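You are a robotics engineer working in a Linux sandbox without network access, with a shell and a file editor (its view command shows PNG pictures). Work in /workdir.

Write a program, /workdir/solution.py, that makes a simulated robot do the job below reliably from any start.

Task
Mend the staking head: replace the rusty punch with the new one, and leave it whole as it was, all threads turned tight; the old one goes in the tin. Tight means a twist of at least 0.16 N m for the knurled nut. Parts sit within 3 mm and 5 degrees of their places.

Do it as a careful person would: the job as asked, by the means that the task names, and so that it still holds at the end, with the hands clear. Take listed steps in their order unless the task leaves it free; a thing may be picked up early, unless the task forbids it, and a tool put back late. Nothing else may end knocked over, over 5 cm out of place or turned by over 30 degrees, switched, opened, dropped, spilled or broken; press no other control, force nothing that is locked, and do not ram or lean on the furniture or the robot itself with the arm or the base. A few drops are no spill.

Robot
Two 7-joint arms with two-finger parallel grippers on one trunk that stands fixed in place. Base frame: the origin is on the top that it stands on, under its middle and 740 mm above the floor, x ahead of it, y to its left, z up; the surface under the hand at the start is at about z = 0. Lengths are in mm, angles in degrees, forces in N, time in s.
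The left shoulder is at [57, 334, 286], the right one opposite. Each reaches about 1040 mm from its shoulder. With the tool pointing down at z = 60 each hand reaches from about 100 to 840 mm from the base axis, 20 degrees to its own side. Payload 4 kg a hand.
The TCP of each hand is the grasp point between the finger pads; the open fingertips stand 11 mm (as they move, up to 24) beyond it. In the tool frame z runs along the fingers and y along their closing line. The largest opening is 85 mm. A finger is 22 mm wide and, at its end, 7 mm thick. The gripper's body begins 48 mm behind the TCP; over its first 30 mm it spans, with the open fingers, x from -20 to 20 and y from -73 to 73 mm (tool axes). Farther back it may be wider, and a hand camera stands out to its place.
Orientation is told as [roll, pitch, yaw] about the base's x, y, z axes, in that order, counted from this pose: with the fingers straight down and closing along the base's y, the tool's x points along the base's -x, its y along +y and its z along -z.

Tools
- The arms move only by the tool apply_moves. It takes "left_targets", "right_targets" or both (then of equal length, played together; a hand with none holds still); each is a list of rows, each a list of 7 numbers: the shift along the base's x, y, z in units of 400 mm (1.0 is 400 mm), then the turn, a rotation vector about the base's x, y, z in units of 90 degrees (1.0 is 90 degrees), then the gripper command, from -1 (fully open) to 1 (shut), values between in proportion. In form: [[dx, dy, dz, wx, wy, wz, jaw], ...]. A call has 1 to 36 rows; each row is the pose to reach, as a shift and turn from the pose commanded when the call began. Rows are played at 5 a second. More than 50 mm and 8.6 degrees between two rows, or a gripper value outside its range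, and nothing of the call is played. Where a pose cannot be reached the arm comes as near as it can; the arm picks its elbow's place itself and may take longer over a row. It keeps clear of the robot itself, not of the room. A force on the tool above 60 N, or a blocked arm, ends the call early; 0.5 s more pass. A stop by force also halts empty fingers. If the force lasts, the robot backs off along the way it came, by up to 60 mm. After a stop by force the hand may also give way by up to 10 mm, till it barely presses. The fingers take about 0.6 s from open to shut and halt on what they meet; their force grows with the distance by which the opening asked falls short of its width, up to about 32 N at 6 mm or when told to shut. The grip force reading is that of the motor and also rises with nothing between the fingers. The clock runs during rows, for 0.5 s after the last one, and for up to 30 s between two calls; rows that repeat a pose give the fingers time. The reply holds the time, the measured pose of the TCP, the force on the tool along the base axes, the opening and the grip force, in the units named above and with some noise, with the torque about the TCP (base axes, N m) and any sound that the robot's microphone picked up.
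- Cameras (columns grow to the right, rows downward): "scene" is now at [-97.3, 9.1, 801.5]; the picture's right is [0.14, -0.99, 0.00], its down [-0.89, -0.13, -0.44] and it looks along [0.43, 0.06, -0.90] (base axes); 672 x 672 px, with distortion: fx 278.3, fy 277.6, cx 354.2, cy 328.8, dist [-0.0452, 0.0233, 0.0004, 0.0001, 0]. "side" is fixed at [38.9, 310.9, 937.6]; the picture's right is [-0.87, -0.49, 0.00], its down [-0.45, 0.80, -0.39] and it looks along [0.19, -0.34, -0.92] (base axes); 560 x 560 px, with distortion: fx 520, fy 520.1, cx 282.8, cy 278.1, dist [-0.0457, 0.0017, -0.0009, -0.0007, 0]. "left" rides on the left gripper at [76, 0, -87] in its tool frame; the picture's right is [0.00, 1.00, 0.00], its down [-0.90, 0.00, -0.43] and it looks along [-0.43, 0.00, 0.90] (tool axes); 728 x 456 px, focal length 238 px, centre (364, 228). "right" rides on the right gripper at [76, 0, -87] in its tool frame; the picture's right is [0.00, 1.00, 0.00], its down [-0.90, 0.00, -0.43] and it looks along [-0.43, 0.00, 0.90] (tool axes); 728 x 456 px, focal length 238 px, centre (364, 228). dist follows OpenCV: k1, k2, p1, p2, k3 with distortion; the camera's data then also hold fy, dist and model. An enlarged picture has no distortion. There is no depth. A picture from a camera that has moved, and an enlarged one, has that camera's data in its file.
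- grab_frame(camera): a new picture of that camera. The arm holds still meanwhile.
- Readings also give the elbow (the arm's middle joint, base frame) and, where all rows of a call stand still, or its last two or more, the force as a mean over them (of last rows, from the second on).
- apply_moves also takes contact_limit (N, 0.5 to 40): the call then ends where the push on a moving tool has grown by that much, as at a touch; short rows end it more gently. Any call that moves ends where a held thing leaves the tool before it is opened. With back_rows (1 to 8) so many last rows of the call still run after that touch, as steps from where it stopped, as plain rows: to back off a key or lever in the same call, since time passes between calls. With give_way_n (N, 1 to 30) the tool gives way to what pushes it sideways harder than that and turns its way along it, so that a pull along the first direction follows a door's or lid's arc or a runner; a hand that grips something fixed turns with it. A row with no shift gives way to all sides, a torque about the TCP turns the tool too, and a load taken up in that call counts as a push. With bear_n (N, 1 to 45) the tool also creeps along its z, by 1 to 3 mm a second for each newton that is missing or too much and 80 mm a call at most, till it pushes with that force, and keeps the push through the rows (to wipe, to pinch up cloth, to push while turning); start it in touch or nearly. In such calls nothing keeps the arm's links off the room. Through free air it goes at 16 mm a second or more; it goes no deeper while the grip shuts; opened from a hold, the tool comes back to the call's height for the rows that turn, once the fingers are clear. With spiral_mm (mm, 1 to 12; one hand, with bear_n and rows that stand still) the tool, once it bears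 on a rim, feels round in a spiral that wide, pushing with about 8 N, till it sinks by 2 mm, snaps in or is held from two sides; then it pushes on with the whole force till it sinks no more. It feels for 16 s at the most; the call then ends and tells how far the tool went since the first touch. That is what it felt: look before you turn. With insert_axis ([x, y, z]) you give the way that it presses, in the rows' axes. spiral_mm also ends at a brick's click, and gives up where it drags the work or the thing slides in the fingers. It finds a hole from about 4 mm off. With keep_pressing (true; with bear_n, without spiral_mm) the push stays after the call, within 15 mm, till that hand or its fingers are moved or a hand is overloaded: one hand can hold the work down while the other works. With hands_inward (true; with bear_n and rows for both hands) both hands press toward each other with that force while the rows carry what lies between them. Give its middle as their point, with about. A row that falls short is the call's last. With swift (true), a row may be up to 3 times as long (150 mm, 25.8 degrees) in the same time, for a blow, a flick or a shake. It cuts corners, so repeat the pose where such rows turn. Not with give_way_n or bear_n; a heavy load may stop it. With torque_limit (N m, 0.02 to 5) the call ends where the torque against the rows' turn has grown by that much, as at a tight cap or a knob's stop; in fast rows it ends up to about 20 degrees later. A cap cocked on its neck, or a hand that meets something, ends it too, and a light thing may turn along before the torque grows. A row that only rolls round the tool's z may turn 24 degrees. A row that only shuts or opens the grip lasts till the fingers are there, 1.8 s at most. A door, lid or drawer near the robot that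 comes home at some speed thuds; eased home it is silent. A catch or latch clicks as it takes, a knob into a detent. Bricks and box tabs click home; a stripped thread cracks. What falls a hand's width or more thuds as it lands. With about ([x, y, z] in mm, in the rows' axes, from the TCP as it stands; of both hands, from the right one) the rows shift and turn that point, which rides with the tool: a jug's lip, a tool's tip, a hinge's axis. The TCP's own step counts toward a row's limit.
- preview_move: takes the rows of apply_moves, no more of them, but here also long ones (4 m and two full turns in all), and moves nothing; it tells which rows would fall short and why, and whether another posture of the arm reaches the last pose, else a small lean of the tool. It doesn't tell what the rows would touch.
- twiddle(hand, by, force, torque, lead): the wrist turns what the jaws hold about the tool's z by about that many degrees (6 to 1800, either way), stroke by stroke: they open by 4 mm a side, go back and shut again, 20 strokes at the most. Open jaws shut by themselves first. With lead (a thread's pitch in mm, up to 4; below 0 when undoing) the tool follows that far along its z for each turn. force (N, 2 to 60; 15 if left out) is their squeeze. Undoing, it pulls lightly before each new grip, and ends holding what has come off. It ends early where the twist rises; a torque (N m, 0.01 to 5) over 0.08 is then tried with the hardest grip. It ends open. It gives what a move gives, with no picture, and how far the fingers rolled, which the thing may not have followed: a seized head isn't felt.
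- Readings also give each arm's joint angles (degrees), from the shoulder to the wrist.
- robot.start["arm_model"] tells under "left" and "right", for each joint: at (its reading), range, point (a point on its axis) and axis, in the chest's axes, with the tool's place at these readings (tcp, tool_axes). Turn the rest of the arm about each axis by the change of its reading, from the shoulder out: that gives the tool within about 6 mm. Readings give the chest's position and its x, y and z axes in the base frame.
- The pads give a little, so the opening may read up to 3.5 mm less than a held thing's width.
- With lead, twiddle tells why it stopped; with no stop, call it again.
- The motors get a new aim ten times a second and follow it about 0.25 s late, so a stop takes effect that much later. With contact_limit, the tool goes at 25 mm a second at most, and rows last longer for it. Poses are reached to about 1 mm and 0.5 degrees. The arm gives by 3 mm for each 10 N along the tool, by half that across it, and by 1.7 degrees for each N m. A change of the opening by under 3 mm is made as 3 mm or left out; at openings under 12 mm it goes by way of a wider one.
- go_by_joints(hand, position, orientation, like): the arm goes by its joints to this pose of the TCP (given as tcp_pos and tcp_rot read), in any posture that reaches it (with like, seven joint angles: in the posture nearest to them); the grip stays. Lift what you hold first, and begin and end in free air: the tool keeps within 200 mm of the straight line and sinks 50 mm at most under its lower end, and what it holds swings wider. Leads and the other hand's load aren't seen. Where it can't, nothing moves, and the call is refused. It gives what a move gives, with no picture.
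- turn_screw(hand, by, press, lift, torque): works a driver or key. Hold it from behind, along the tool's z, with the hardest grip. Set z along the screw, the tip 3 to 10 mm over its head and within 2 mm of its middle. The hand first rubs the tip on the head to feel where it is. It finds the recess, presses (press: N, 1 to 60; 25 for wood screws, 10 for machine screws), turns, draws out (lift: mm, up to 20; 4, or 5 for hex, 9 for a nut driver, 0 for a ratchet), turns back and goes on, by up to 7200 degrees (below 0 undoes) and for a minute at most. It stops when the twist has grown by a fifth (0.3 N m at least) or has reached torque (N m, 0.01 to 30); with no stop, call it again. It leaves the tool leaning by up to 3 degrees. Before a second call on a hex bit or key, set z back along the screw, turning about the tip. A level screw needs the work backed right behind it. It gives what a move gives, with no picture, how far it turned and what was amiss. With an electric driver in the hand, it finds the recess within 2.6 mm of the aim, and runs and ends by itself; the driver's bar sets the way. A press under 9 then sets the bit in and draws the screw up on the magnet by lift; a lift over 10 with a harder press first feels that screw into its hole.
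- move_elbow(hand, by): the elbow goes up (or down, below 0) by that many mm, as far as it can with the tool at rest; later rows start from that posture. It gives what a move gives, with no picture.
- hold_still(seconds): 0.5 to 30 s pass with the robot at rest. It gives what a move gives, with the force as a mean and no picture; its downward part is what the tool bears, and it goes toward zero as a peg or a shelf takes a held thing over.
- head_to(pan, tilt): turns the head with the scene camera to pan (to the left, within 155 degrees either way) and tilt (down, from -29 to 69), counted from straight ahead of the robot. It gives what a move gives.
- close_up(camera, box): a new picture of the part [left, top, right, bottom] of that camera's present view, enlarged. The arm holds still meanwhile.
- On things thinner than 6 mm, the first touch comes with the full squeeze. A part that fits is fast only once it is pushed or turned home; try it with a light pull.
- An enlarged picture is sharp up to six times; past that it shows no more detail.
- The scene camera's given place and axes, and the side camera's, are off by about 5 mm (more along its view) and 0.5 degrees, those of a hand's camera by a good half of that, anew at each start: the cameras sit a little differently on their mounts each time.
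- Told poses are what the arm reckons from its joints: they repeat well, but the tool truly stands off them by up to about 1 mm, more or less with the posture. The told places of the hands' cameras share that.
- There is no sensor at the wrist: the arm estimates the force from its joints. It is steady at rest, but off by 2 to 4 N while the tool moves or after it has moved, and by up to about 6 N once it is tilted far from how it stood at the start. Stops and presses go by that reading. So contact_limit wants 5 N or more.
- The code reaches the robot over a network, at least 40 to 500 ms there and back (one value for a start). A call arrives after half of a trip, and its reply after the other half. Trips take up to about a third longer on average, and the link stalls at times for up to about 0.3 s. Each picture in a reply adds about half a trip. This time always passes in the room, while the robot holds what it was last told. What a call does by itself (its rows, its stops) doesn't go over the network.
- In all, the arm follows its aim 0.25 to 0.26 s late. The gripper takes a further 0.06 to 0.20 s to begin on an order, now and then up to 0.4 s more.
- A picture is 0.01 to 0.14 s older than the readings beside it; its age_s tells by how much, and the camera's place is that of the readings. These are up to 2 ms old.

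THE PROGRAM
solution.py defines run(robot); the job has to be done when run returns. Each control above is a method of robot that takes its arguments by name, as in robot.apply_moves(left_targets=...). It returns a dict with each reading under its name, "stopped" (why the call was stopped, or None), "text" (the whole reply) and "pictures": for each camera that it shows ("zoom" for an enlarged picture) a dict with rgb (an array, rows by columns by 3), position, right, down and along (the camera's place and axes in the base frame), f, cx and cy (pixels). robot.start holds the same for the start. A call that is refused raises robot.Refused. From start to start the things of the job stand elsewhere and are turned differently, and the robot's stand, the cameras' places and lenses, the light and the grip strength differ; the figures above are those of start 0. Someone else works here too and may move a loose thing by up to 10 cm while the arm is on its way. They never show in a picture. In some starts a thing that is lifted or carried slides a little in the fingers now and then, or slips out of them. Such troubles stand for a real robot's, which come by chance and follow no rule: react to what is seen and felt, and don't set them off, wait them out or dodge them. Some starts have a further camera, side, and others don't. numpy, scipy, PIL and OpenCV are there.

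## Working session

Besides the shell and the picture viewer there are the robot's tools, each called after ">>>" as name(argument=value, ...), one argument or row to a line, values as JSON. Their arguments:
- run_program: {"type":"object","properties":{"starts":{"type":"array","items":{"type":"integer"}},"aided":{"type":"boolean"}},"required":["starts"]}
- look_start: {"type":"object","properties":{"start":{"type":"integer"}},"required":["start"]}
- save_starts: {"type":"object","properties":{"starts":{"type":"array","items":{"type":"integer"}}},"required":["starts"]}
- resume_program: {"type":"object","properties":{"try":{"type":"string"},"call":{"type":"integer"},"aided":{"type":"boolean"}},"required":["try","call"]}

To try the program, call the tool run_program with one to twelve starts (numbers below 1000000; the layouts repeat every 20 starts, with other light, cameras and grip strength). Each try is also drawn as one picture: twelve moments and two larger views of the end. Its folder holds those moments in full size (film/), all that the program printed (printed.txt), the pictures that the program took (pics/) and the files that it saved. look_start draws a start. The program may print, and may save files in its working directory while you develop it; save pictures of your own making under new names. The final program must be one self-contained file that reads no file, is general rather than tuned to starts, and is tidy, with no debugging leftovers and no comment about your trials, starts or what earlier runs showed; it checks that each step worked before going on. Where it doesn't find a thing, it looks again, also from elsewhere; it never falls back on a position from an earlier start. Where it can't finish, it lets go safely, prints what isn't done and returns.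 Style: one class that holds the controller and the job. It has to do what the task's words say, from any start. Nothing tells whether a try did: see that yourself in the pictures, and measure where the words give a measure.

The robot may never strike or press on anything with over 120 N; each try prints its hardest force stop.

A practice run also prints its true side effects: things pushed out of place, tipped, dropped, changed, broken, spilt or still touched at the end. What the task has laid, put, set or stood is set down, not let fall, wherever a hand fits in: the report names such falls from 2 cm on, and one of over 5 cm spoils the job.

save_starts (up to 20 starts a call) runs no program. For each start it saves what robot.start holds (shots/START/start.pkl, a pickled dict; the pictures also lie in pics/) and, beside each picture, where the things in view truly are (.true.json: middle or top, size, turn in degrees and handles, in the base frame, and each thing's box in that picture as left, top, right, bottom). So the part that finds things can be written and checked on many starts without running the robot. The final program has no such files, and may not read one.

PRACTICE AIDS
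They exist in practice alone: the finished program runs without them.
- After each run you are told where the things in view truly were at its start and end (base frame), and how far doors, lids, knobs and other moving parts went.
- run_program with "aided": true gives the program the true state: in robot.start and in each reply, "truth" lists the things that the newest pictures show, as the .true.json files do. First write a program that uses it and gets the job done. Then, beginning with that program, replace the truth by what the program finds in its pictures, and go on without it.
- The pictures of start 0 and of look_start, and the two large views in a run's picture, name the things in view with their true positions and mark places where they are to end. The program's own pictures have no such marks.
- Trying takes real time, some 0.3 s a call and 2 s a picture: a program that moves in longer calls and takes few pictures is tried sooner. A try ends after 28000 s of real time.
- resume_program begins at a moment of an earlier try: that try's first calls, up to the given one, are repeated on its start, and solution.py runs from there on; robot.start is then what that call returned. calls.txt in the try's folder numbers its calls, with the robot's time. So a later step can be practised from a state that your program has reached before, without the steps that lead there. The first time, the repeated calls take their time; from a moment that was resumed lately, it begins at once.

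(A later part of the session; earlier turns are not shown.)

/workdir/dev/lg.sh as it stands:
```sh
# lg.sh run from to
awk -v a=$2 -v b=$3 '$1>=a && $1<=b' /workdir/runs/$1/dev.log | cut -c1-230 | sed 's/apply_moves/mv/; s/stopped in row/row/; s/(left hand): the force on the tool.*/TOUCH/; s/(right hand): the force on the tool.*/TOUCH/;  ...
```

>>> run_program(
  starts=[40,41,42,43,44,45,46,48,49,51,55,57],
  aided=true,
)

```text
start 40: the program ran to its end; ended at 834 s after 414 calls; force stops 0; side effects: none; picture: runs/026_start40/film.png
truly, at the start (base frame, mm): staking head middle [277.0, 8.0, 52.0], turned -124.0 degrees; new punch middle [216.0, -196.0, 30.0], turned -114.0 degrees; guard cap middle [277.0, 8.0, 108.0], turned -124.0 degrees; tin top [183.0, 233.0, 4.0], turned -87.0 degrees; staking head leaflet middle [540.0, 4.0, 133.0], turned -91.0 degrees; tin middle [183.0, 233.0, 13.0], turned -87.0 degrees; black air hose middle [493.0, -345.0, 4.0]; punch block middle [209.0, -193.0, 8.0], turned -114.0 degrees; blue air hose middle [493.0, 391.0, 4.0]
truly, at the end (base frame, mm): staking head middle [277.0, 8.0, 52.0], turned -124.0 degrees; new punch middle [277.0, 8.0, 118.0], turned -101.0 degrees; guard cap middle [277.0, 8.0, 108.0], turned -90.0 degrees; rusty punch middle [184.0, 235.0, 28.0], turned 170.0 degrees; tin top [183.0, 233.0, 4.0], turned -87.0 degrees; black hose plug middle [471.0, -457.0, 7.0], turned 0.0 degrees; blue hose plug middle [471.0, 502.0, 7.0], turned 180.0 degrees; black hose plug middle [515.0, -457.0, 7.0], turned 0.0 degrees; blue hose plug middle [515.0, 502.0, 7.0], turned -180.0 degrees; blue air hose middle [493.0, 391.0, 4.0]; black air hose middle [493.0, -345.0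, 4.0]; black hose plug middle [557.0, -457.0, 7.0], turned 0.0 degrees; blue hose plug middle [557.0, 502.0, 7.0], turned -180.0 degrees
Trying to take off the brass collar: the brass collar left the fingers.
search brass collar 93
BELIEF tin [ 45. -80.   0.]
BELIEF block [-33. -29.   0.]
search new punch 163
BELIEF head fit the brass collar [-30. -18.   0.]
Trying to fit the brass collar: the head is not seen from the hand.
Trying to fit the knurled nut: the knurled nut left the fingers.
search knurled nut 286
slid knurled nut 330
Trying to fit the knurled nut: the fingers closed to 0.0 mm, not on the knurled nut.
search knurled nut 349
The staking head is mended.

start 41: the program ran to its end; ended at 536 s after 238 calls; force stops 0; side effects: none; picture: runs/026_start41/film.png
truly, at the start (base frame, mm): staking head middle [227.0, 15.0, 52.0], turned -43.0 degrees; new punch middle [205.0, -161.0, 30.0], turned -80.0 degrees; guard cap middle [227.0, 15.0, 108.0], turned -43.0 degrees; tin top [231.0, 238.0, 4.0], turned -106.0 degrees; staking head leaflet middle [540.0, 43.0, 133.0], turned -84.0 degrees; tin middle [231.0, 238.0, 13.0], turned -106.0 degrees; black air hose middle [493.0, -345.0, 4.0]; blue air hose middle [493.0, 390.0, 4.0]; punch block middle [197.0, -162.0, 8.0], turned -80.0 degrees; black hose plug middle [471.0, -457.0, 7.0], turned 0.0 degrees; black hose plug middle [515.0, -457.0, 7.0], turned 0.0 degrees; blue hose plug middle [471.0, 502.0, 7.0], turned 180.0 degrees; black hose plug middle [557.0, -457.0, 7.0], turned 0.0 degrees; blue hose plug middle [515.0, 502.0, 7.0], turned -180.0 degrees
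truly, at the end (base frame, mm): staking head middle [228.0, 15.0, 52.0], turned -43.0 degrees; new punch middle [228.0, 15.0, 118.0], turned -67.0 degrees; guard cap middle [228.0, 15.0, 108.0], turned -36.0 degrees; rusty punch middle [232.0, 240.0, 28.0], turned -103.0 degrees; tin top [231.0, 238.0, 4.0], turned -106.0 degrees; black hose plug middle [471.0, -457.0, 7.0], turned 0.0 degrees; blue hose plug middle [471.0, 502.0, 7.0], turned 180.0 degrees; black hose plug middle [515.0, -457.0, 7.0], turned 0.0 degrees; blue hose plug middle [515.0, 502.0, 7.0], turned -180.0 degrees; blue air hose middle [493.0, 390.0, 4.0]; black air hose middle [493.0, -345.0, 4.0]; black hose plug middle [557.0, -457.0, 7.0], turned 0.0 degrees; blue hose plug middle [557.0, 502.0, 7.0], turned -180.0 degrees
BELIEF head take off the brass collar [  9. -38.   0.]
search brass collar 82
BELIEF tin [-45. -14.   0.]
BELIEF block [-19. -22.   0.]
The staking head is mended.

start 42: the program ran to its end; ended at 609 s after 273 calls; force stops 0; side effects: none; picture: runs/026_start42/film.png
truly, at the start (base frame, mm): staking head middle [213.0, 82.0, 52.0], turned 7.0 degrees; new punch middle [84.0, 229.0, 30.0], turned 78.0 degrees; guard cap middle [213.0, 82.0, 108.0], turned 7.0 degrees; tin top [104.0, -111.0, 4.0], turned 81.0 degrees; tin middle [104.0, -111.0, 13.0], turned 81.0 degrees
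truly, at the end (base frame, mm): staking head middle [213.0, 82.0, 52.0], turned 7.0 degrees; new punch middle [213.0, 82.0, 118.0], turned 74.0 degrees; guard cap middle [213.0, 82.0, 108.0], turned -3.0 degrees; rusty punch middle [105.0, -108.0, 28.0], turned -89.0 degrees; tin top [104.0, -111.0, 4.0], turned 81.0 degrees
BELIEF head take off the knurled nut [-33. -30.   0.]
search knurled nut 43
BELIEF tin [23. 15.  0.]
BELIEF block [-21. -38.   0.]
search new punch 134
The staking head is mended.

start 43: the program ran to its end; ended at 755 s after 316 calls; force stops 0; side effects: none; picture: runs/026_start43/film.png
truly, at the start (base frame, mm): staking head middle [230.0, 73.0, 52.0], turned 100.0 degrees; new punch middle [173.0, 243.0, 30.0], turned 88.0 degrees; guard cap middle [230.0, 73.0, 108.0], turned 100.0 degrees; tin top [130.0, -184.0, 4.0], turned 91.0 degrees; tin middle [130.0, -184.0, 13.0], turned 91.0 degrees; punch block middle [181.0, 243.0, 8.0], turned 88.0 degrees
truly, at the end (base frame, mm): staking head middle [230.0, 73.0, 52.0], turned 100.0 degrees; new punch middle [230.0, 73.0, 118.0], turned 149.0 degrees; brass collar middle [230.0, 73.0, 124.0], turned 88.0 degrees; guard cap middle [230.0, 73.0, 108.0], turned 98.0 degrees; rusty punch middle [134.0, -182.0, 28.0], turned 140.0 degrees; tin top [130.0, -184.0, 4.0], turned 91.0 degrees
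BELIEF head take off the brass collar [ -2. -59.   0.]
search brass collar 81
BELIEF tin [-9. 97.  0.]
Trying to put the rusty punch in the tin: no clear way leads there.
BELIEF block [-14. -70.   0.]
search new punch 184
The staking head is mended.

start 44: the program ran to its end; ended at 671 s after 286 calls; force stops 0; side effects: none; picture: runs/026_start44/film.png
truly, at the start (base frame, mm): staking head middle [136.0, -117.0, 52.0], turned -121.0 degrees; new punch middle [200.0, -270.0, 30.0], turned -97.0 degrees; guard cap middle [136.0, -117.0, 108.0], turned -121.0 degrees; tin top [192.0, 125.0, 4.0], turned -99.0 degrees; staking head leaflet middle [518.0, -107.0, 133.0], turned -95.0 degrees; black hose plug middle [471.0, -557.0, 7.0], turned 0.0 degrees; black air hose middle [493.0, -445.0, 4.0]; black hose plug middle [515.0, -557.0, 7.0], turned 0.0 degrees; black hose plug middle [557.0, -557.0, 7.0], turned 0.0 degrees; punch block middle [192.0, -269.0, 8.0], turned -97.0 degrees
truly, at the end (base frame, mm): staking head middle [136.0, -117.0, 52.0], turned -121.0 degrees; new punch middle [136.0, -117.0, 118.0], turned -102.0 degrees; guard cap middle [136.0, -117.0, 108.0], turned -110.0 degrees; rusty punch middle [194.0, 127.0, 28.0], turned -65.0 degrees; tin top [192.0, 125.0, 4.0], turned -99.0 degrees; blue hose plug middle [471.0, 402.0, 7.0], turned 180.0 degrees; black hose plug middle [471.0, -557.0, 7.0], turned 0.0 degrees; black air hose middle [493.0, -445.0, 4.0]; blue hose plug middle [515.0, 402.0, 7.0], turned -180.0 degrees; black hose plug middle [515.0, -557.0, 7.0], turned 0.0 degrees; blue hose plug middle [557.0, 402.0, 7.0], turned -180.0 degrees; black hose plug middle [557.0, -557.0,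 7.0], turned 0.0 degrees; blue air hose middle [493.0, 290.0, 4.0]
BELIEF tin [ 27. -49.   0.]
BELIEF block [  7. -83.   0.]
search new punch 131
BELIEF head fit the guard cap [ 39. -25.   0.]
Trying to fit the guard cap: the head is not seen from the hand.
The staking head is mended.

start 45: the program ran to its end; ended at 581 s after 291 calls; force stops 0; side effects: none; picture: runs/026_start45/film.png
truly, at the start (base frame, mm): staking head middle [173.0, 0.0, 52.0], turned 66.0 degrees; new punch middle [74.0, 192.0, 30.0], turned 100.0 degrees; guard cap middle [173.0, 0.0, 108.0], turned 66.0 degrees; tin top [19.0, -173.0, 4.0], turned 109.0 degrees; punch block middle [82.0, 194.0, 8.0], turned 100.0 degrees
truly, at the end (base frame, mm): staking head middle [172.0, 0.0, 52.0], turned 67.0 degrees; new punch middle [150.0, -130.0, 24.0], turned 123.0 degrees; brass collar middle [230.0, 210.0, 6.0], turned 92.0 degrees; knurled nut middle [170.0, 260.0, 18.0], turned -19.0 degrees; guard cap middle [180.0, 140.0, 42.0], turned 72.0 degrees; rusty punch middle [20.0, -172.0, 28.0], turned 141.0 degrees; tin top [19.0, -173.0, 4.0], turned 109.0 degrees; tin middle [19.0, -173.0, 13.0], turned 109.0 degrees
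BELIEF tin [ 77. -22.   0.]
BELIEF block [-12.  56.   0.]
search new punch 140
Trying to fit the new punch: the new punch left the fingers.
search new punch 193
Trying to fit the new punch: the right arm stopped short (out of reach).
Trying to fit the new punch: the right arm stopped short (out of reach).
Trying to fit the new punch: the right arm stopped short (out of reach).
Trying to fit the new punch: the right arm stopped short (out of reach).
Not done: fit the new punch; fit the brass collar; fit the knurled nut; fit the guard cap; take the hands away
Trying to take the hands away: the right arm stopped short (out of reach).
Trying to take the hands away: the right arm stopped short (out of reach).
Trying to take the hands away: the right arm stopped short (out of reach).
Trying to take the hands away: the right arm stopped short (out of reach).
Trying to take the hands away: the right arm stopped short (out of reach).

start 46: the program ran to its end; ended at 680 s after 319 calls; force stops 0; side effects: none; picture: runs/026_start46/film.png
truly, at the start (base frame, mm): staking head middle [267.0, -14.0, 52.0], turned -96.0 degrees; new punch middle [203.0, -170.0, 30.0], turned -72.0 degrees; guard cap middle [267.0, -14.0, 108.0], turned -96.0 degrees; tin top [204.0, 229.0, 4.0], turned -98.0 degrees; staking head leaflet middle [545.0, 47.0, 133.0], turned -99.0 degrees; blue air hose middle [493.0, 390.0, 4.0]; tin middle [204.0, 229.0, 13.0], turned -98.0 degrees; black air hose middle [493.0, -345.0, 4.0]; punch block middle [196.0, -173.0, 8.0], turned -72.0 degrees
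truly, at the end (base frame, mm): staking head middle [267.0, -14.0, 52.0], turned -96.0 degrees; new punch middle [268.0, -14.0, 118.0], turned -56.0 degrees; guard cap middle [267.0, -14.0, 108.0], turned -89.0 degrees; rusty punch middle [205.0, 231.0, 28.0], turned -165.0 degrees; tin top [204.0, 229.0, 4.0], turned -98.0 degrees; black hose plug middle [471.0, -457.0, 7.0], turned 0.0 degrees; blue hose plug middle [471.0, 502.0, 7.0], turned 180.0 degrees; black hose plug middle [515.0, -457.0, 7.0], turned 0.0 degrees; blue hose plug middle [515.0, 502.0, 7.0], turned -180.0 degrees; blue air hose middle [493.0, 390.0, 4.0]; black air hose middle [493.0, -345.0, 4.0]; black hose plug middle [557.0, -457.0, 7.0], turned 0.0 degrees; blue hose plug middle [557.0, 502.0, 7.0], turned -180.0 degrees
BELIEF tin [62. -3.  0.]
BELIEF block [-64.  11.   0.]
search new punch 134
BELIEF head fit the guard cap [-91.  31.   0.]
Trying to fit the guard cap: the head is not seen from the hand.
Trying to fit the guard cap: the fingers closed to 0.0 mm, not on the guard cap.
search guard cap 280
The staking head is mended.

start 48: the program ran to its end; ended at 687 s after 341 calls; force stops 0; side effects: none; picture: runs/026_start48/film.png
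truly, at the start (base frame, mm): staking head middle [271.0, -3.0, 52.0], turned -128.0 degrees; new punch middle [172.0, -180.0, 30.0], turned -108.0 degrees; guard cap middle [271.0, -3.0, 108.0], turned -128.0 degrees; tin top [166.0, 189.0, 4.0], turned -80.0 degrees; staking head leaflet middle [489.0, -8.0, 133.0], turned -94.0 degrees; blue air hose middle [443.0, 340.0, 4.0]; blue hose plug middle [507.0, 452.0, 7.0], turned -180.0 degrees; blue hose plug middle [465.0, 452.0, 7.0], turned -180.0 degrees; blue hose plug middle [421.0, 452.0, 7.0], turned 180.0 degrees; black air hose middle [443.0, -395.0, 4.0]; punch block middle [164.0, -178.0, 8.0], turned -108.0 degrees; tin middle [166.0, 189.0, 13.0], turned -80.0 degrees
truly, at the end (base frame, mm): staking head middle [271.0, -3.0, 52.0], turned -128.0 degrees; new punch middle [271.0, -3.0, 118.0], turned -93.0 degrees; guard cap middle [271.0, -3.0, 108.0], turned -143.0 degrees; tin top [166.0, 189.0, 4.0], turned -80.0 degrees; blue hose plug middle [421.0, 452.0, 7.0], turned 180.0 degrees; black hose plug middle [421.0, -507.0, 7.0], turned 0.0 degrees; blue hose plug middle [465.0, 452.0, 7.0], turned -180.0 degrees; black hose plug middle [465.0, -507.0, 7.0], turned 0.0 degrees; black air hose middle [443.0, -395.0, 4.0]; blue hose plug middle [507.0, 452.0, 7.0], turned -180.0 degrees; black hose plug middle [507.0, -507.0, 7.0], turned 0.0 degrees; blue air hose middle [443.0, 340.0, 4.0]
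Trying to take off the knurled nut: the knurled nut left the fingers.
search knurled nut 78
BELIEF head take off the brass collar [-82. -13.   0.]
search brass collar 113
Trying to take off the brass collar: the brass collar left the fingers.
search brass collar 137
BELIEF tin [-32.  -9.   0.]
BELIEF block [ 24. -90.   0.]
search new punch 211
The staking head is mended.

start 49: the program ran to its end; ended at 774 s after 405 calls; force stops 0; side effects: none; picture: runs/026_start49/film.png
truly, at the start (base frame, mm): staking head middle [158.0, -65.0, 52.0], turned -83.0 degrees; new punch middle [115.0, -219.0, 30.0], turned -90.0 degrees; guard cap middle [158.0, -65.0, 108.0], turned -83.0 degrees; tin top [96.0, 170.0, 4.0], turned -63.0 degrees; black air hose middle [393.0, -395.0, 4.0]; black hose plug middle [371.0, -507.0, 7.0], turned 0.0 degrees; black hose plug middle [415.0, -507.0, 7.0], turned 0.0 degrees; staking head leaflet middle [426.0, -32.0, 133.0], turned -82.0 degrees; black hose plug middle [457.0, -507.0, 7.0], turned 0.0 degrees; punch block middle [107.0, -219.0, 8.0], turned -90.0 degrees
truly, at the end (base frame, mm): staking head middle [158.0, -65.0, 52.0], turned -83.0 degrees; new punch middle [158.0, -65.0, 118.0], turned 160.0 degrees; guard cap middle [158.0, -65.0, 108.0], turned -59.0 degrees; rusty punch middle [97.0, 174.0, 28.0], turned -10.0 degrees; tin top [96.0, 170.0, 4.0], turned -63.0 degrees; blue hose plug middle [371.0, 452.0, 7.0], turned 180.0 degrees; blue hose plug middle [415.0, 452.0, 7.0], turned -180.0 degrees; black hose plug middle [371.0, -507.0, 7.0], turned 0.0 degrees; black hose plug middle [415.0, -507.0, 7.0], turned 0.0 degrees; blue hose plug middle [457.0, 452.0, 7.0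], turned -180.0 degrees; black hose plug middle [457.0, -507.0, 7.0], turned 0.0 degrees; black air hose middle [393.0, -395.0, 4.0]; blue air hose middle [393.0, 341.0, 4.0]
BELIEF tin [-16.  56.   0.]
Trying to put the rusty punch in the tin: no clear way leads there.
slid rusty punch 114
Trying to put the rusty punch in the tin: no clear way leads there.
BELIEF block [21. 79.  0.]
search new punch 219
Trying to fit the knurled nut: the fingers closed to 0.0 mm, not on the knurled nut.
search knurled nut 312
BELIEF head fit the guard cap [ 94. -27.   0.]
Trying to fit the guard cap: the head is not seen from the hand.
The staking head is mended.

start 51: the program ran to its end; ended at 780 s after 323 calls; force stops 0; side effects: none; picture: runs/026_start51/film.png
truly, at the start (base frame, mm): staking head middle [181.0, 89.0, 52.0], turned 20.0 degrees; new punch middle [109.0, 234.0, 30.0], turned 92.0 degrees; guard cap middle [181.0, 89.0, 108.0], turned 20.0 degrees; tin top [68.0, -139.0, 4.0], turned 87.0 degrees; punch block middle [117.0, 235.0, 8.0], turned 92.0 degrees
truly, at the end (base frame, mm): staking head middle [181.0, 85.0, 52.0], turned 20.0 degrees; new punch middle [181.0, 85.0, 118.0], turned 87.0 degrees; guard cap middle [181.0, 85.0, 108.0], turned 23.0 degrees; rusty punch middle [70.0, -137.0, 28.0], turned 63.0 degrees; tin top [68.0, -139.0, 4.0], turned 87.0 degrees
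slid guard cap 33
BELIEF tin [79. -8.  0.]
BELIEF head put the rusty punch in the tin [49. 65.  0.]
search rusty punch 109
BELIEF block [47. 66.  0.]
search new punch 142
Trying to fit the knurled nut: the knurled nut left the fingers.
search knurled nut 239
The staking head is mended.

start 55: the program ran to its end; ended at 616 s after 281 calls; force stops 0; side effects: none; picture: runs/026_start55/film.png
truly, at the start (base frame, mm): staking head middle [241.0, -3.0, 52.0], turned 87.0 degrees; new punch middle [123.0, 201.0, 30.0], turned 120.0 degrees; guard cap middle [241.0, -3.0, 108.0], turned 87.0 degrees; tin top [125.0, -190.0, 4.0], turned 93.0 degrees; punch block middle [130.0, 205.0, 8.0], turned 120.0 degrees
truly, at the end (base frame, mm): staking head middle [241.0, -3.0, 52.0], turned 86.0 degrees; new punch middle [241.0, -3.0, 118.0], turned -165.0 degrees; guard cap middle [241.0, -3.0, 108.0], turned 72.0 degrees; rusty punch middle [126.0, -189.0, 28.0], turned 126.0 degrees; tin top [125.0, -190.0, 4.0], turned 93.0 degrees
BELIEF head take off the brass collar [ 80. -10.   0.]
search brass collar 82
BELIEF tin [-45.   2.   0.]
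BELIEF block [49. 42.  0.]
search new punch 149
The staking head is mended.

start 57: the program ran to its end; ended at 670 s after 317 calls; force stops 0; side effects: none; picture: runs/026_start57/film.png
truly, at the start (base frame, mm): staking head middle [291.0, 19.0, 52.0], turned -163.0 degrees; new punch middle [178.0, -147.0, 30.0], turned -101.0 degrees; guard cap middle [291.0, 19.0, 108.0], turned -163.0 degrees; tin top [220.0, 290.0, 4.0], turned -84.0 degrees; blue air hose middle [493.0, 441.0, 4.0]; staking head leaflet middle [545.0, 69.0, 133.0], turned -101.0 degrees; blue hose plug middle [515.0, 552.0, 7.0], turned -180.0 degrees; blue hose plug middle [471.0, 552.0, 7.0], turned 180.0 degrees; blue hose plug middle [557.0, 552.0, 7.0], turned -180.0 degrees; punch block middle [170.0, -145.0, 8.0], turned -101.0 degrees; black air hose middle [493.0, -295.0, 4.0]; tin middle [220.0, 290.0, 13.0], turned -84.0 degrees
truly, at the end (base frame, mm): staking head middle [291.0, 19.0, 52.0], turned -163.0 degrees; new punch middle [291.0, 18.0, 118.0], turned -86.0 degrees; guard cap middle [291.0, 19.0, 108.0], turned -158.0 degrees; rusty punch middle [221.0, 293.0, 28.0], turned 156.0 degrees; tin top [220.0, 290.0, 4.0], turned -84.0 degrees; black hose plug middle [471.0, -407.0, 7.0], turned 0.0 degrees; blue hose plug middle [471.0, 552.0, 7.0], turned 180.0 degrees; blue air hose middle [493.0, 441.0, 4.0]; black hose plug middle [515.0, -407.0, 7.0], turned 0.0 degrees; blue hose plug middle [515.0, 552.0, 7.0], turned -180.0 degrees; black hose plug middle [557.0, -407.0, 7.0], turned 0.0 degrees; blue hose plug middle [557.0, 552.0, 7.0], turned -180.0 degrees; black air hose middle [493.0, -295.0, 4.0]; tin middle [220.0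, 290.0, 13.0], turned -84.0 degrees
BELIEF tin [-16. -79.   0.]
BELIEF block [ 39. -78.   0.]
search new punch 133
BELIEF head fit the brass collar [-20.  23.   0.]
Trying to fit the brass collar: the head is not seen from the hand.
slid brass collar 227
Trying to fit the knurled nut: the fingers closed to 0.0 mm, not on the knurled nut.
search knurled nut 250
The staking head is mended.
```

```bash
cd /workdir; sh dev/lg.sh 026_start45 165 291 | grep -v "fit v" | cut -c1-210 | tail -95 | head -80
```

```text
188 t421 r hold_still [139.8,32.7,201.6,-136.4,0.0] w 0.0 F [2.9,-2.3,-2.2] {'seconds': 2}  
188 t421 r mv RAISED the new punch left the fingers
189 t422 r mv [139.8,32.7,201.6,-136.4,0.0] w 32.0 F [2.8,-2.2,-2.1]   
191 t428 r mv [379.6,-469.6,379.4,156.4,0.0] w 32.0 F [1.5,0.4,0.8]   
192 t431 r go_by_joints [379.7,-470,380.2,156.5,0.1] w 32.0 F [4.6,-1.9,-0.1] {'position': [380,-470,380.0],'orientation': [0,156.36404561883108],'like': [23.0,5.0,0,88.0,0,88.0,0.0]}  
193 t431 r SEARCH new punch
196 t438 r mv [172.7,-0.3,203.7,-120.1,0.0] w 32.0 F [3.5,-2.1,1.8]   
197 t440 r mv [173.8,-0.2,204.5,-120.1,-0.1] w 70.0 F [3.0,-1.5,2.0]   
197 t440 r   went cost 1 (best 1) opening 70
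200 t445 r mv [172.6,-0.3,203.8,-30,0.1] w 70.0 F [1.3,-1.1,-0.3]   
201 t446 r mv [172.8,0.7,203.6,-29.9,0.1] w 70.0 F [1.7,-2.6,0.0]   
201 t446 r   went cost 8 (best 8) opening 70
202 t446 r sightings v36 new punch [[112.0,66.0,0.0],[222.0,-22.0,14.0],[92.0,74.0,0.0],[72.0,194.0,16.0]] ([98.0,72.0,5.0],67.0,90)
204 t450 r mv [112.5,65.7,204.5,-90.1,-0.4] w 70.0 F [3.0,-1.2,1.9]   
205 t451 r mv [112.2,66.0,204.0,-89.9,0.2] w 70.0 F [2.6,-0.8,1.2]   
205 t451 r   went cost 1 (best 1) opening 70
206 t451 r found [98.4 71.1  3.6] [-0.93  0.37 -0.04] ([98.0,72.0,5.0],67.0,90)
208 t458 r mv [112.4,65.2,189.8,-21.9,20.0] w 70.0 F [3.3,-0.1,1.7]   
209 t460 r mv [112.9,65.3,84.1,-22.1,20.0] w 28.8 F [2.3,0.6,2.0]   
209 t460 r   went cost 341 (best 341) opening 29
211 t462 r mv [113.9,63.8,84.9,-24.7,20.1] w 28.8 F [2.8,0,1.8]   
212 t467 r mv [113.0,63.6,26.0,-24.7,20.1] w 28.8 F [3.7,-1.4,1.8] {'cl': 8} row 17 TOUCH
213 t468 r mv [113.3,63.8,26.0,-24.7,20.1] w 28.8 F [2.9,-1.3,1.4] {'cl': 8} row 2 TOUCH
214 t471 r mv [113.6,64.1,190.1,-24.4,19.8] w 28.8 F [4.0,-1.4,0.1]   
216 t473 r mv [114.8,63.1,189.6,-24.4,19.9] w 28.8 F [3.8,-2.6,1.7]   
217 t475 r mv [114.5,63.9,84.9,-24.9,20.0] w 28.8 F [2.7,-0.4,2.3]   
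217 t475 r   went cost 601 (best 601) opening 29
219 t477 r mv [114.6,62.7,85.2,-24.7,20.2] w 28.8 F [1.7,0.6,0.6]   
220 t482 r mv [114.4,64.0,26.0,-24.3,20.0] w 28.8 F [1.6,-2.7,4.1] {'cl': 8}  
221 t483 r mv [114.4,63.8,26.0,-24.7,20.0] w 28.8 F [1.9,-0.6,8.2] {'cl': 8}  
222 t486 r mv [114.8,62.9,187.3,-24.8,19.9] w 28.8 F [1.7,-0.4,1.9]   
224 t488 r mv [114.7,63.5,188.9,-24.8,20.0] w 28.8 F [2.2,-1.1,0.9]   
225 t490 r mv [113.4,62.9,86.1,-24.8,20.0] w 28.8 F [2.6,0.5,1.1]   
225 t490 r   went cost 852 (best 852) opening 29
227 t491 r mv [114.8,63.7,84.9,-24.1,20.2] w 28.8 F [3.7,-0.4,2.1]   
228 t496 r mv [114.9,63.6,26.0,-24.8,19.9] w 28.8 F [1.9,-2.0,7.4] {'cl': 8}  
229 t497 r mv [114.9,63.7,25.9,-24.8,19.9] w 28.8 F [1.5,-2.5,11.0] {'cl': 8}  
231 t500 r mv [114.7,63.8,26.6,-24.6,19.8] w 9.6 F [1.1,-1.3,9.3]   
232 t502 r mv [114.4,63.2,38.1,-24.7,19.8] w 9.6 F [1.8,-1.4,1.1] {'cl': 25}  
233 t502 r preview short: row 7 (row 7: joint 4 at its end (1 is at the shoulder); short by 35.0 mm and 265.0 degrees; another posture of the arm reaches the last pose)
235 t509 r mv [293.8,-64.1,200.3,-146.7,25.4] w 9.6 F [4.8,-0.9,-0.1]   
236 t513 r mv [219.8,-161.8,201.2,120.1,29.7] w 9.6 F [3.2,0.3,-2.2]   
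237 t515 r mv [220,-163.0,53.2,119.8,29.7] w 9.6 F [1.1,-3.1,-1.1]   
237 t515 r   went cost 185 (best 185) opening 0
238 t515 r hold new punch [-14.2  -0.   19.2] pitch 29.7  ([231.0,-182.0,35.0],-113.0,80)
239 t517 r mv [220,-161.5,49.2,120.2,29.8] w 9.6 F [3.9,-3.0,-1.2]   
240 t521 r mv [219.1,-161.1,27.0,119.7,29.7] w 9.6 F [2.7,-0.9,1.7] {'cl': 6} row 15 TOUCH
241 t522 r mv [219.1,-161.1,26.9,119.7,29.7] w 29.6 F [2.8,-1.4,1.1]   
242 t524 r mv [218.4,-161.1,84.2,119.7,29.6] w 29.6 F [2.0,-1.9,-0.7]   
244 t524 r preview short: row 3,4,5,6,7 (row 3: joint 4 at its end (1 is at the shoulder); short by 2.0 mm and 8.0 degrees; another posture of the arm reaches the last pose)
245 t524 r preview short: row 3,4,5,6,7 (row 3: joint 4 at its end (1 is at the shoulder); short by 12.0 mm and 6.0 degrees; another posture of the arm reaches the last pose)
247 t530 r mv [230.1,-181.8,189.9,120.7,-29.7] w 29.6 F [4.3,1.7,1.4]   
248 t531 r mv [229.5,-181.7,84.1,120.4,-30.0] w 29.6 F [2.2,1.3,2.2]   
248 t531 r   went cost 269 (best 110) opening 29
250 t533 r mv [230.6,-180.3,84.1,118.8,-30.2] w 29.6 F [2.6,0.4,2.7]   
251 t537 r mv [229.7,-181.7,27.4,118.8,-30.2] w 29.6 F [4.4,-0.7,2.6] {'cl': 8}  
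253 t540 r mv [230,-181.9,27.5,118.8,-30.2] w 9.6 F [4.8,0.1,2.6]   
254 t541 r mv [230.1,-181.6,42.6,118.8,-30.2] w 9.6 F [3.7,2.6,2.3] {'cl': 25}  
256 t550 r mv [167.3,-143.5,192.1,-39.8,59.8] w 9.6 F [3.9,1.7,2.1]   
257 t552 r mv [165.8,-144.7,51.6,-40.4,59.7] w 9.6 F [2.9,0.7,3.0]   
257 t552 r   went cost 119 (best 119) opening 0
258 t552 r hold new punch [-11.3   0.   33. ] pitch 59.6  ([149.0,-130,50.0],123.0,0)
259 t554 r mv [167.5,-144.3,46.1,-39.8,59.2] w 9.6 F [3.2,2.4,2.6]   
260 t558 r mv [167.6,-144.4,25.7,-40.3,59.6] w 9.6 F [3.9,-1.1,3.1] {'cl': 6} row 14 TOUCH
261 t560 r mv [167.6,-144.4,25.7,-40.2,59.6] w 29.6 F [3.6,-0.9,2.1]   
262 t561 r mv [167.4,-144.7,118.2,-39.8,59.5] w 29.6 F [3.2,2.5,3.4]   
264 t564 r mv [167.6,-144.2,184.9,-40,59.6] w 29.6 F [3.0,3.3,1.0]   
265 t564 r preview short: row 7 (row 7: joint 6 at its end (1 is at the shoulder); short by 49.0 mm and 221.0 degrees; another posture of the arm reaches the last pose)
266 t564 r preview short: row 7 (row 7: joint 6 at its end (1 is at the shoulder); short by 48.0 mm and 233.0 degrees; another posture of the arm reaches the last pose)
267 t566 r mv [167.7,-145.2,311.8,-39.9,59.7] w 29.6 F [2.1,0.9,1.1]   ['right hand out of reach,approached as far as the arm can: row 4 (row 4: joint 6,7 at its end (1 is at the shoulder); short by 27.0
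268 t566 r preview short: row 7 (row 7: joint 3,6 at its end (1 is at the shoulder); short by 47.0 mm and 233.0 degrees; another posture of the arm reaches the last pose)
269 t566 r preview short: row 7 (row 7: joint 6 at its end (1 is at the shoulder); short by 44.0 mm and 239.0 degrees; another posture of the arm reaches the last pose)
270 t568 r mv [166.8,-145.1,312.7,-39.9,59.9] w 29.6 F [2.9,2.8,1.5]   ['right hand out of reach,approached as far as the arm can: row 1 (row 1: joint 6,7 at its end (1 is at the shoulder); short by 28.0
271 t568 r preview short: row 7 (row 7: joint 3,6 at its end (1 is at the shoulder); short by 47.0 mm and 233.0 degrees; another posture of the arm reaches the last pose)
272 t568 r preview short: row 7 (row 7: joint 6 at its end (1 is at the shoulder); short by 44.0 mm and 239.0 degrees; another posture of the arm reaches the last pose)
273 t570 r mv [166.8,-146.3,313.7,-39.9,59.9] w 29.6 F [0.8,3.0,1.5]   ['right hand out of reach,approached as far as the arm can: row 1 (row 1: joint 6,7 at its end (1 is at the shoulder); short by 26.0
274 t570 r preview short: row 7 (row 7: joint 3,6 at its end (1 is at the shoulder); short by 47.0 mm and 234.0 degrees; another posture of the arm reaches the last pose)
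275 t570 r preview short: row 7 (row 7: joint 6 at its end (1 is at the shoulder); short by 44.0 mm and 240.0 degrees; another posture of the arm reaches the last pose)
276 t572 r mv [165.4,-146.2,314.2,-39.1,59.8] w 29.6 F [1.0,2.5,2.4]   ['right hand out of reach,approached as far as the arm can: row 1 (row 1: joint 6,7 at its end (1 is at the shoulder); short by 25.0
276 t572 r ===== take the hands away
```

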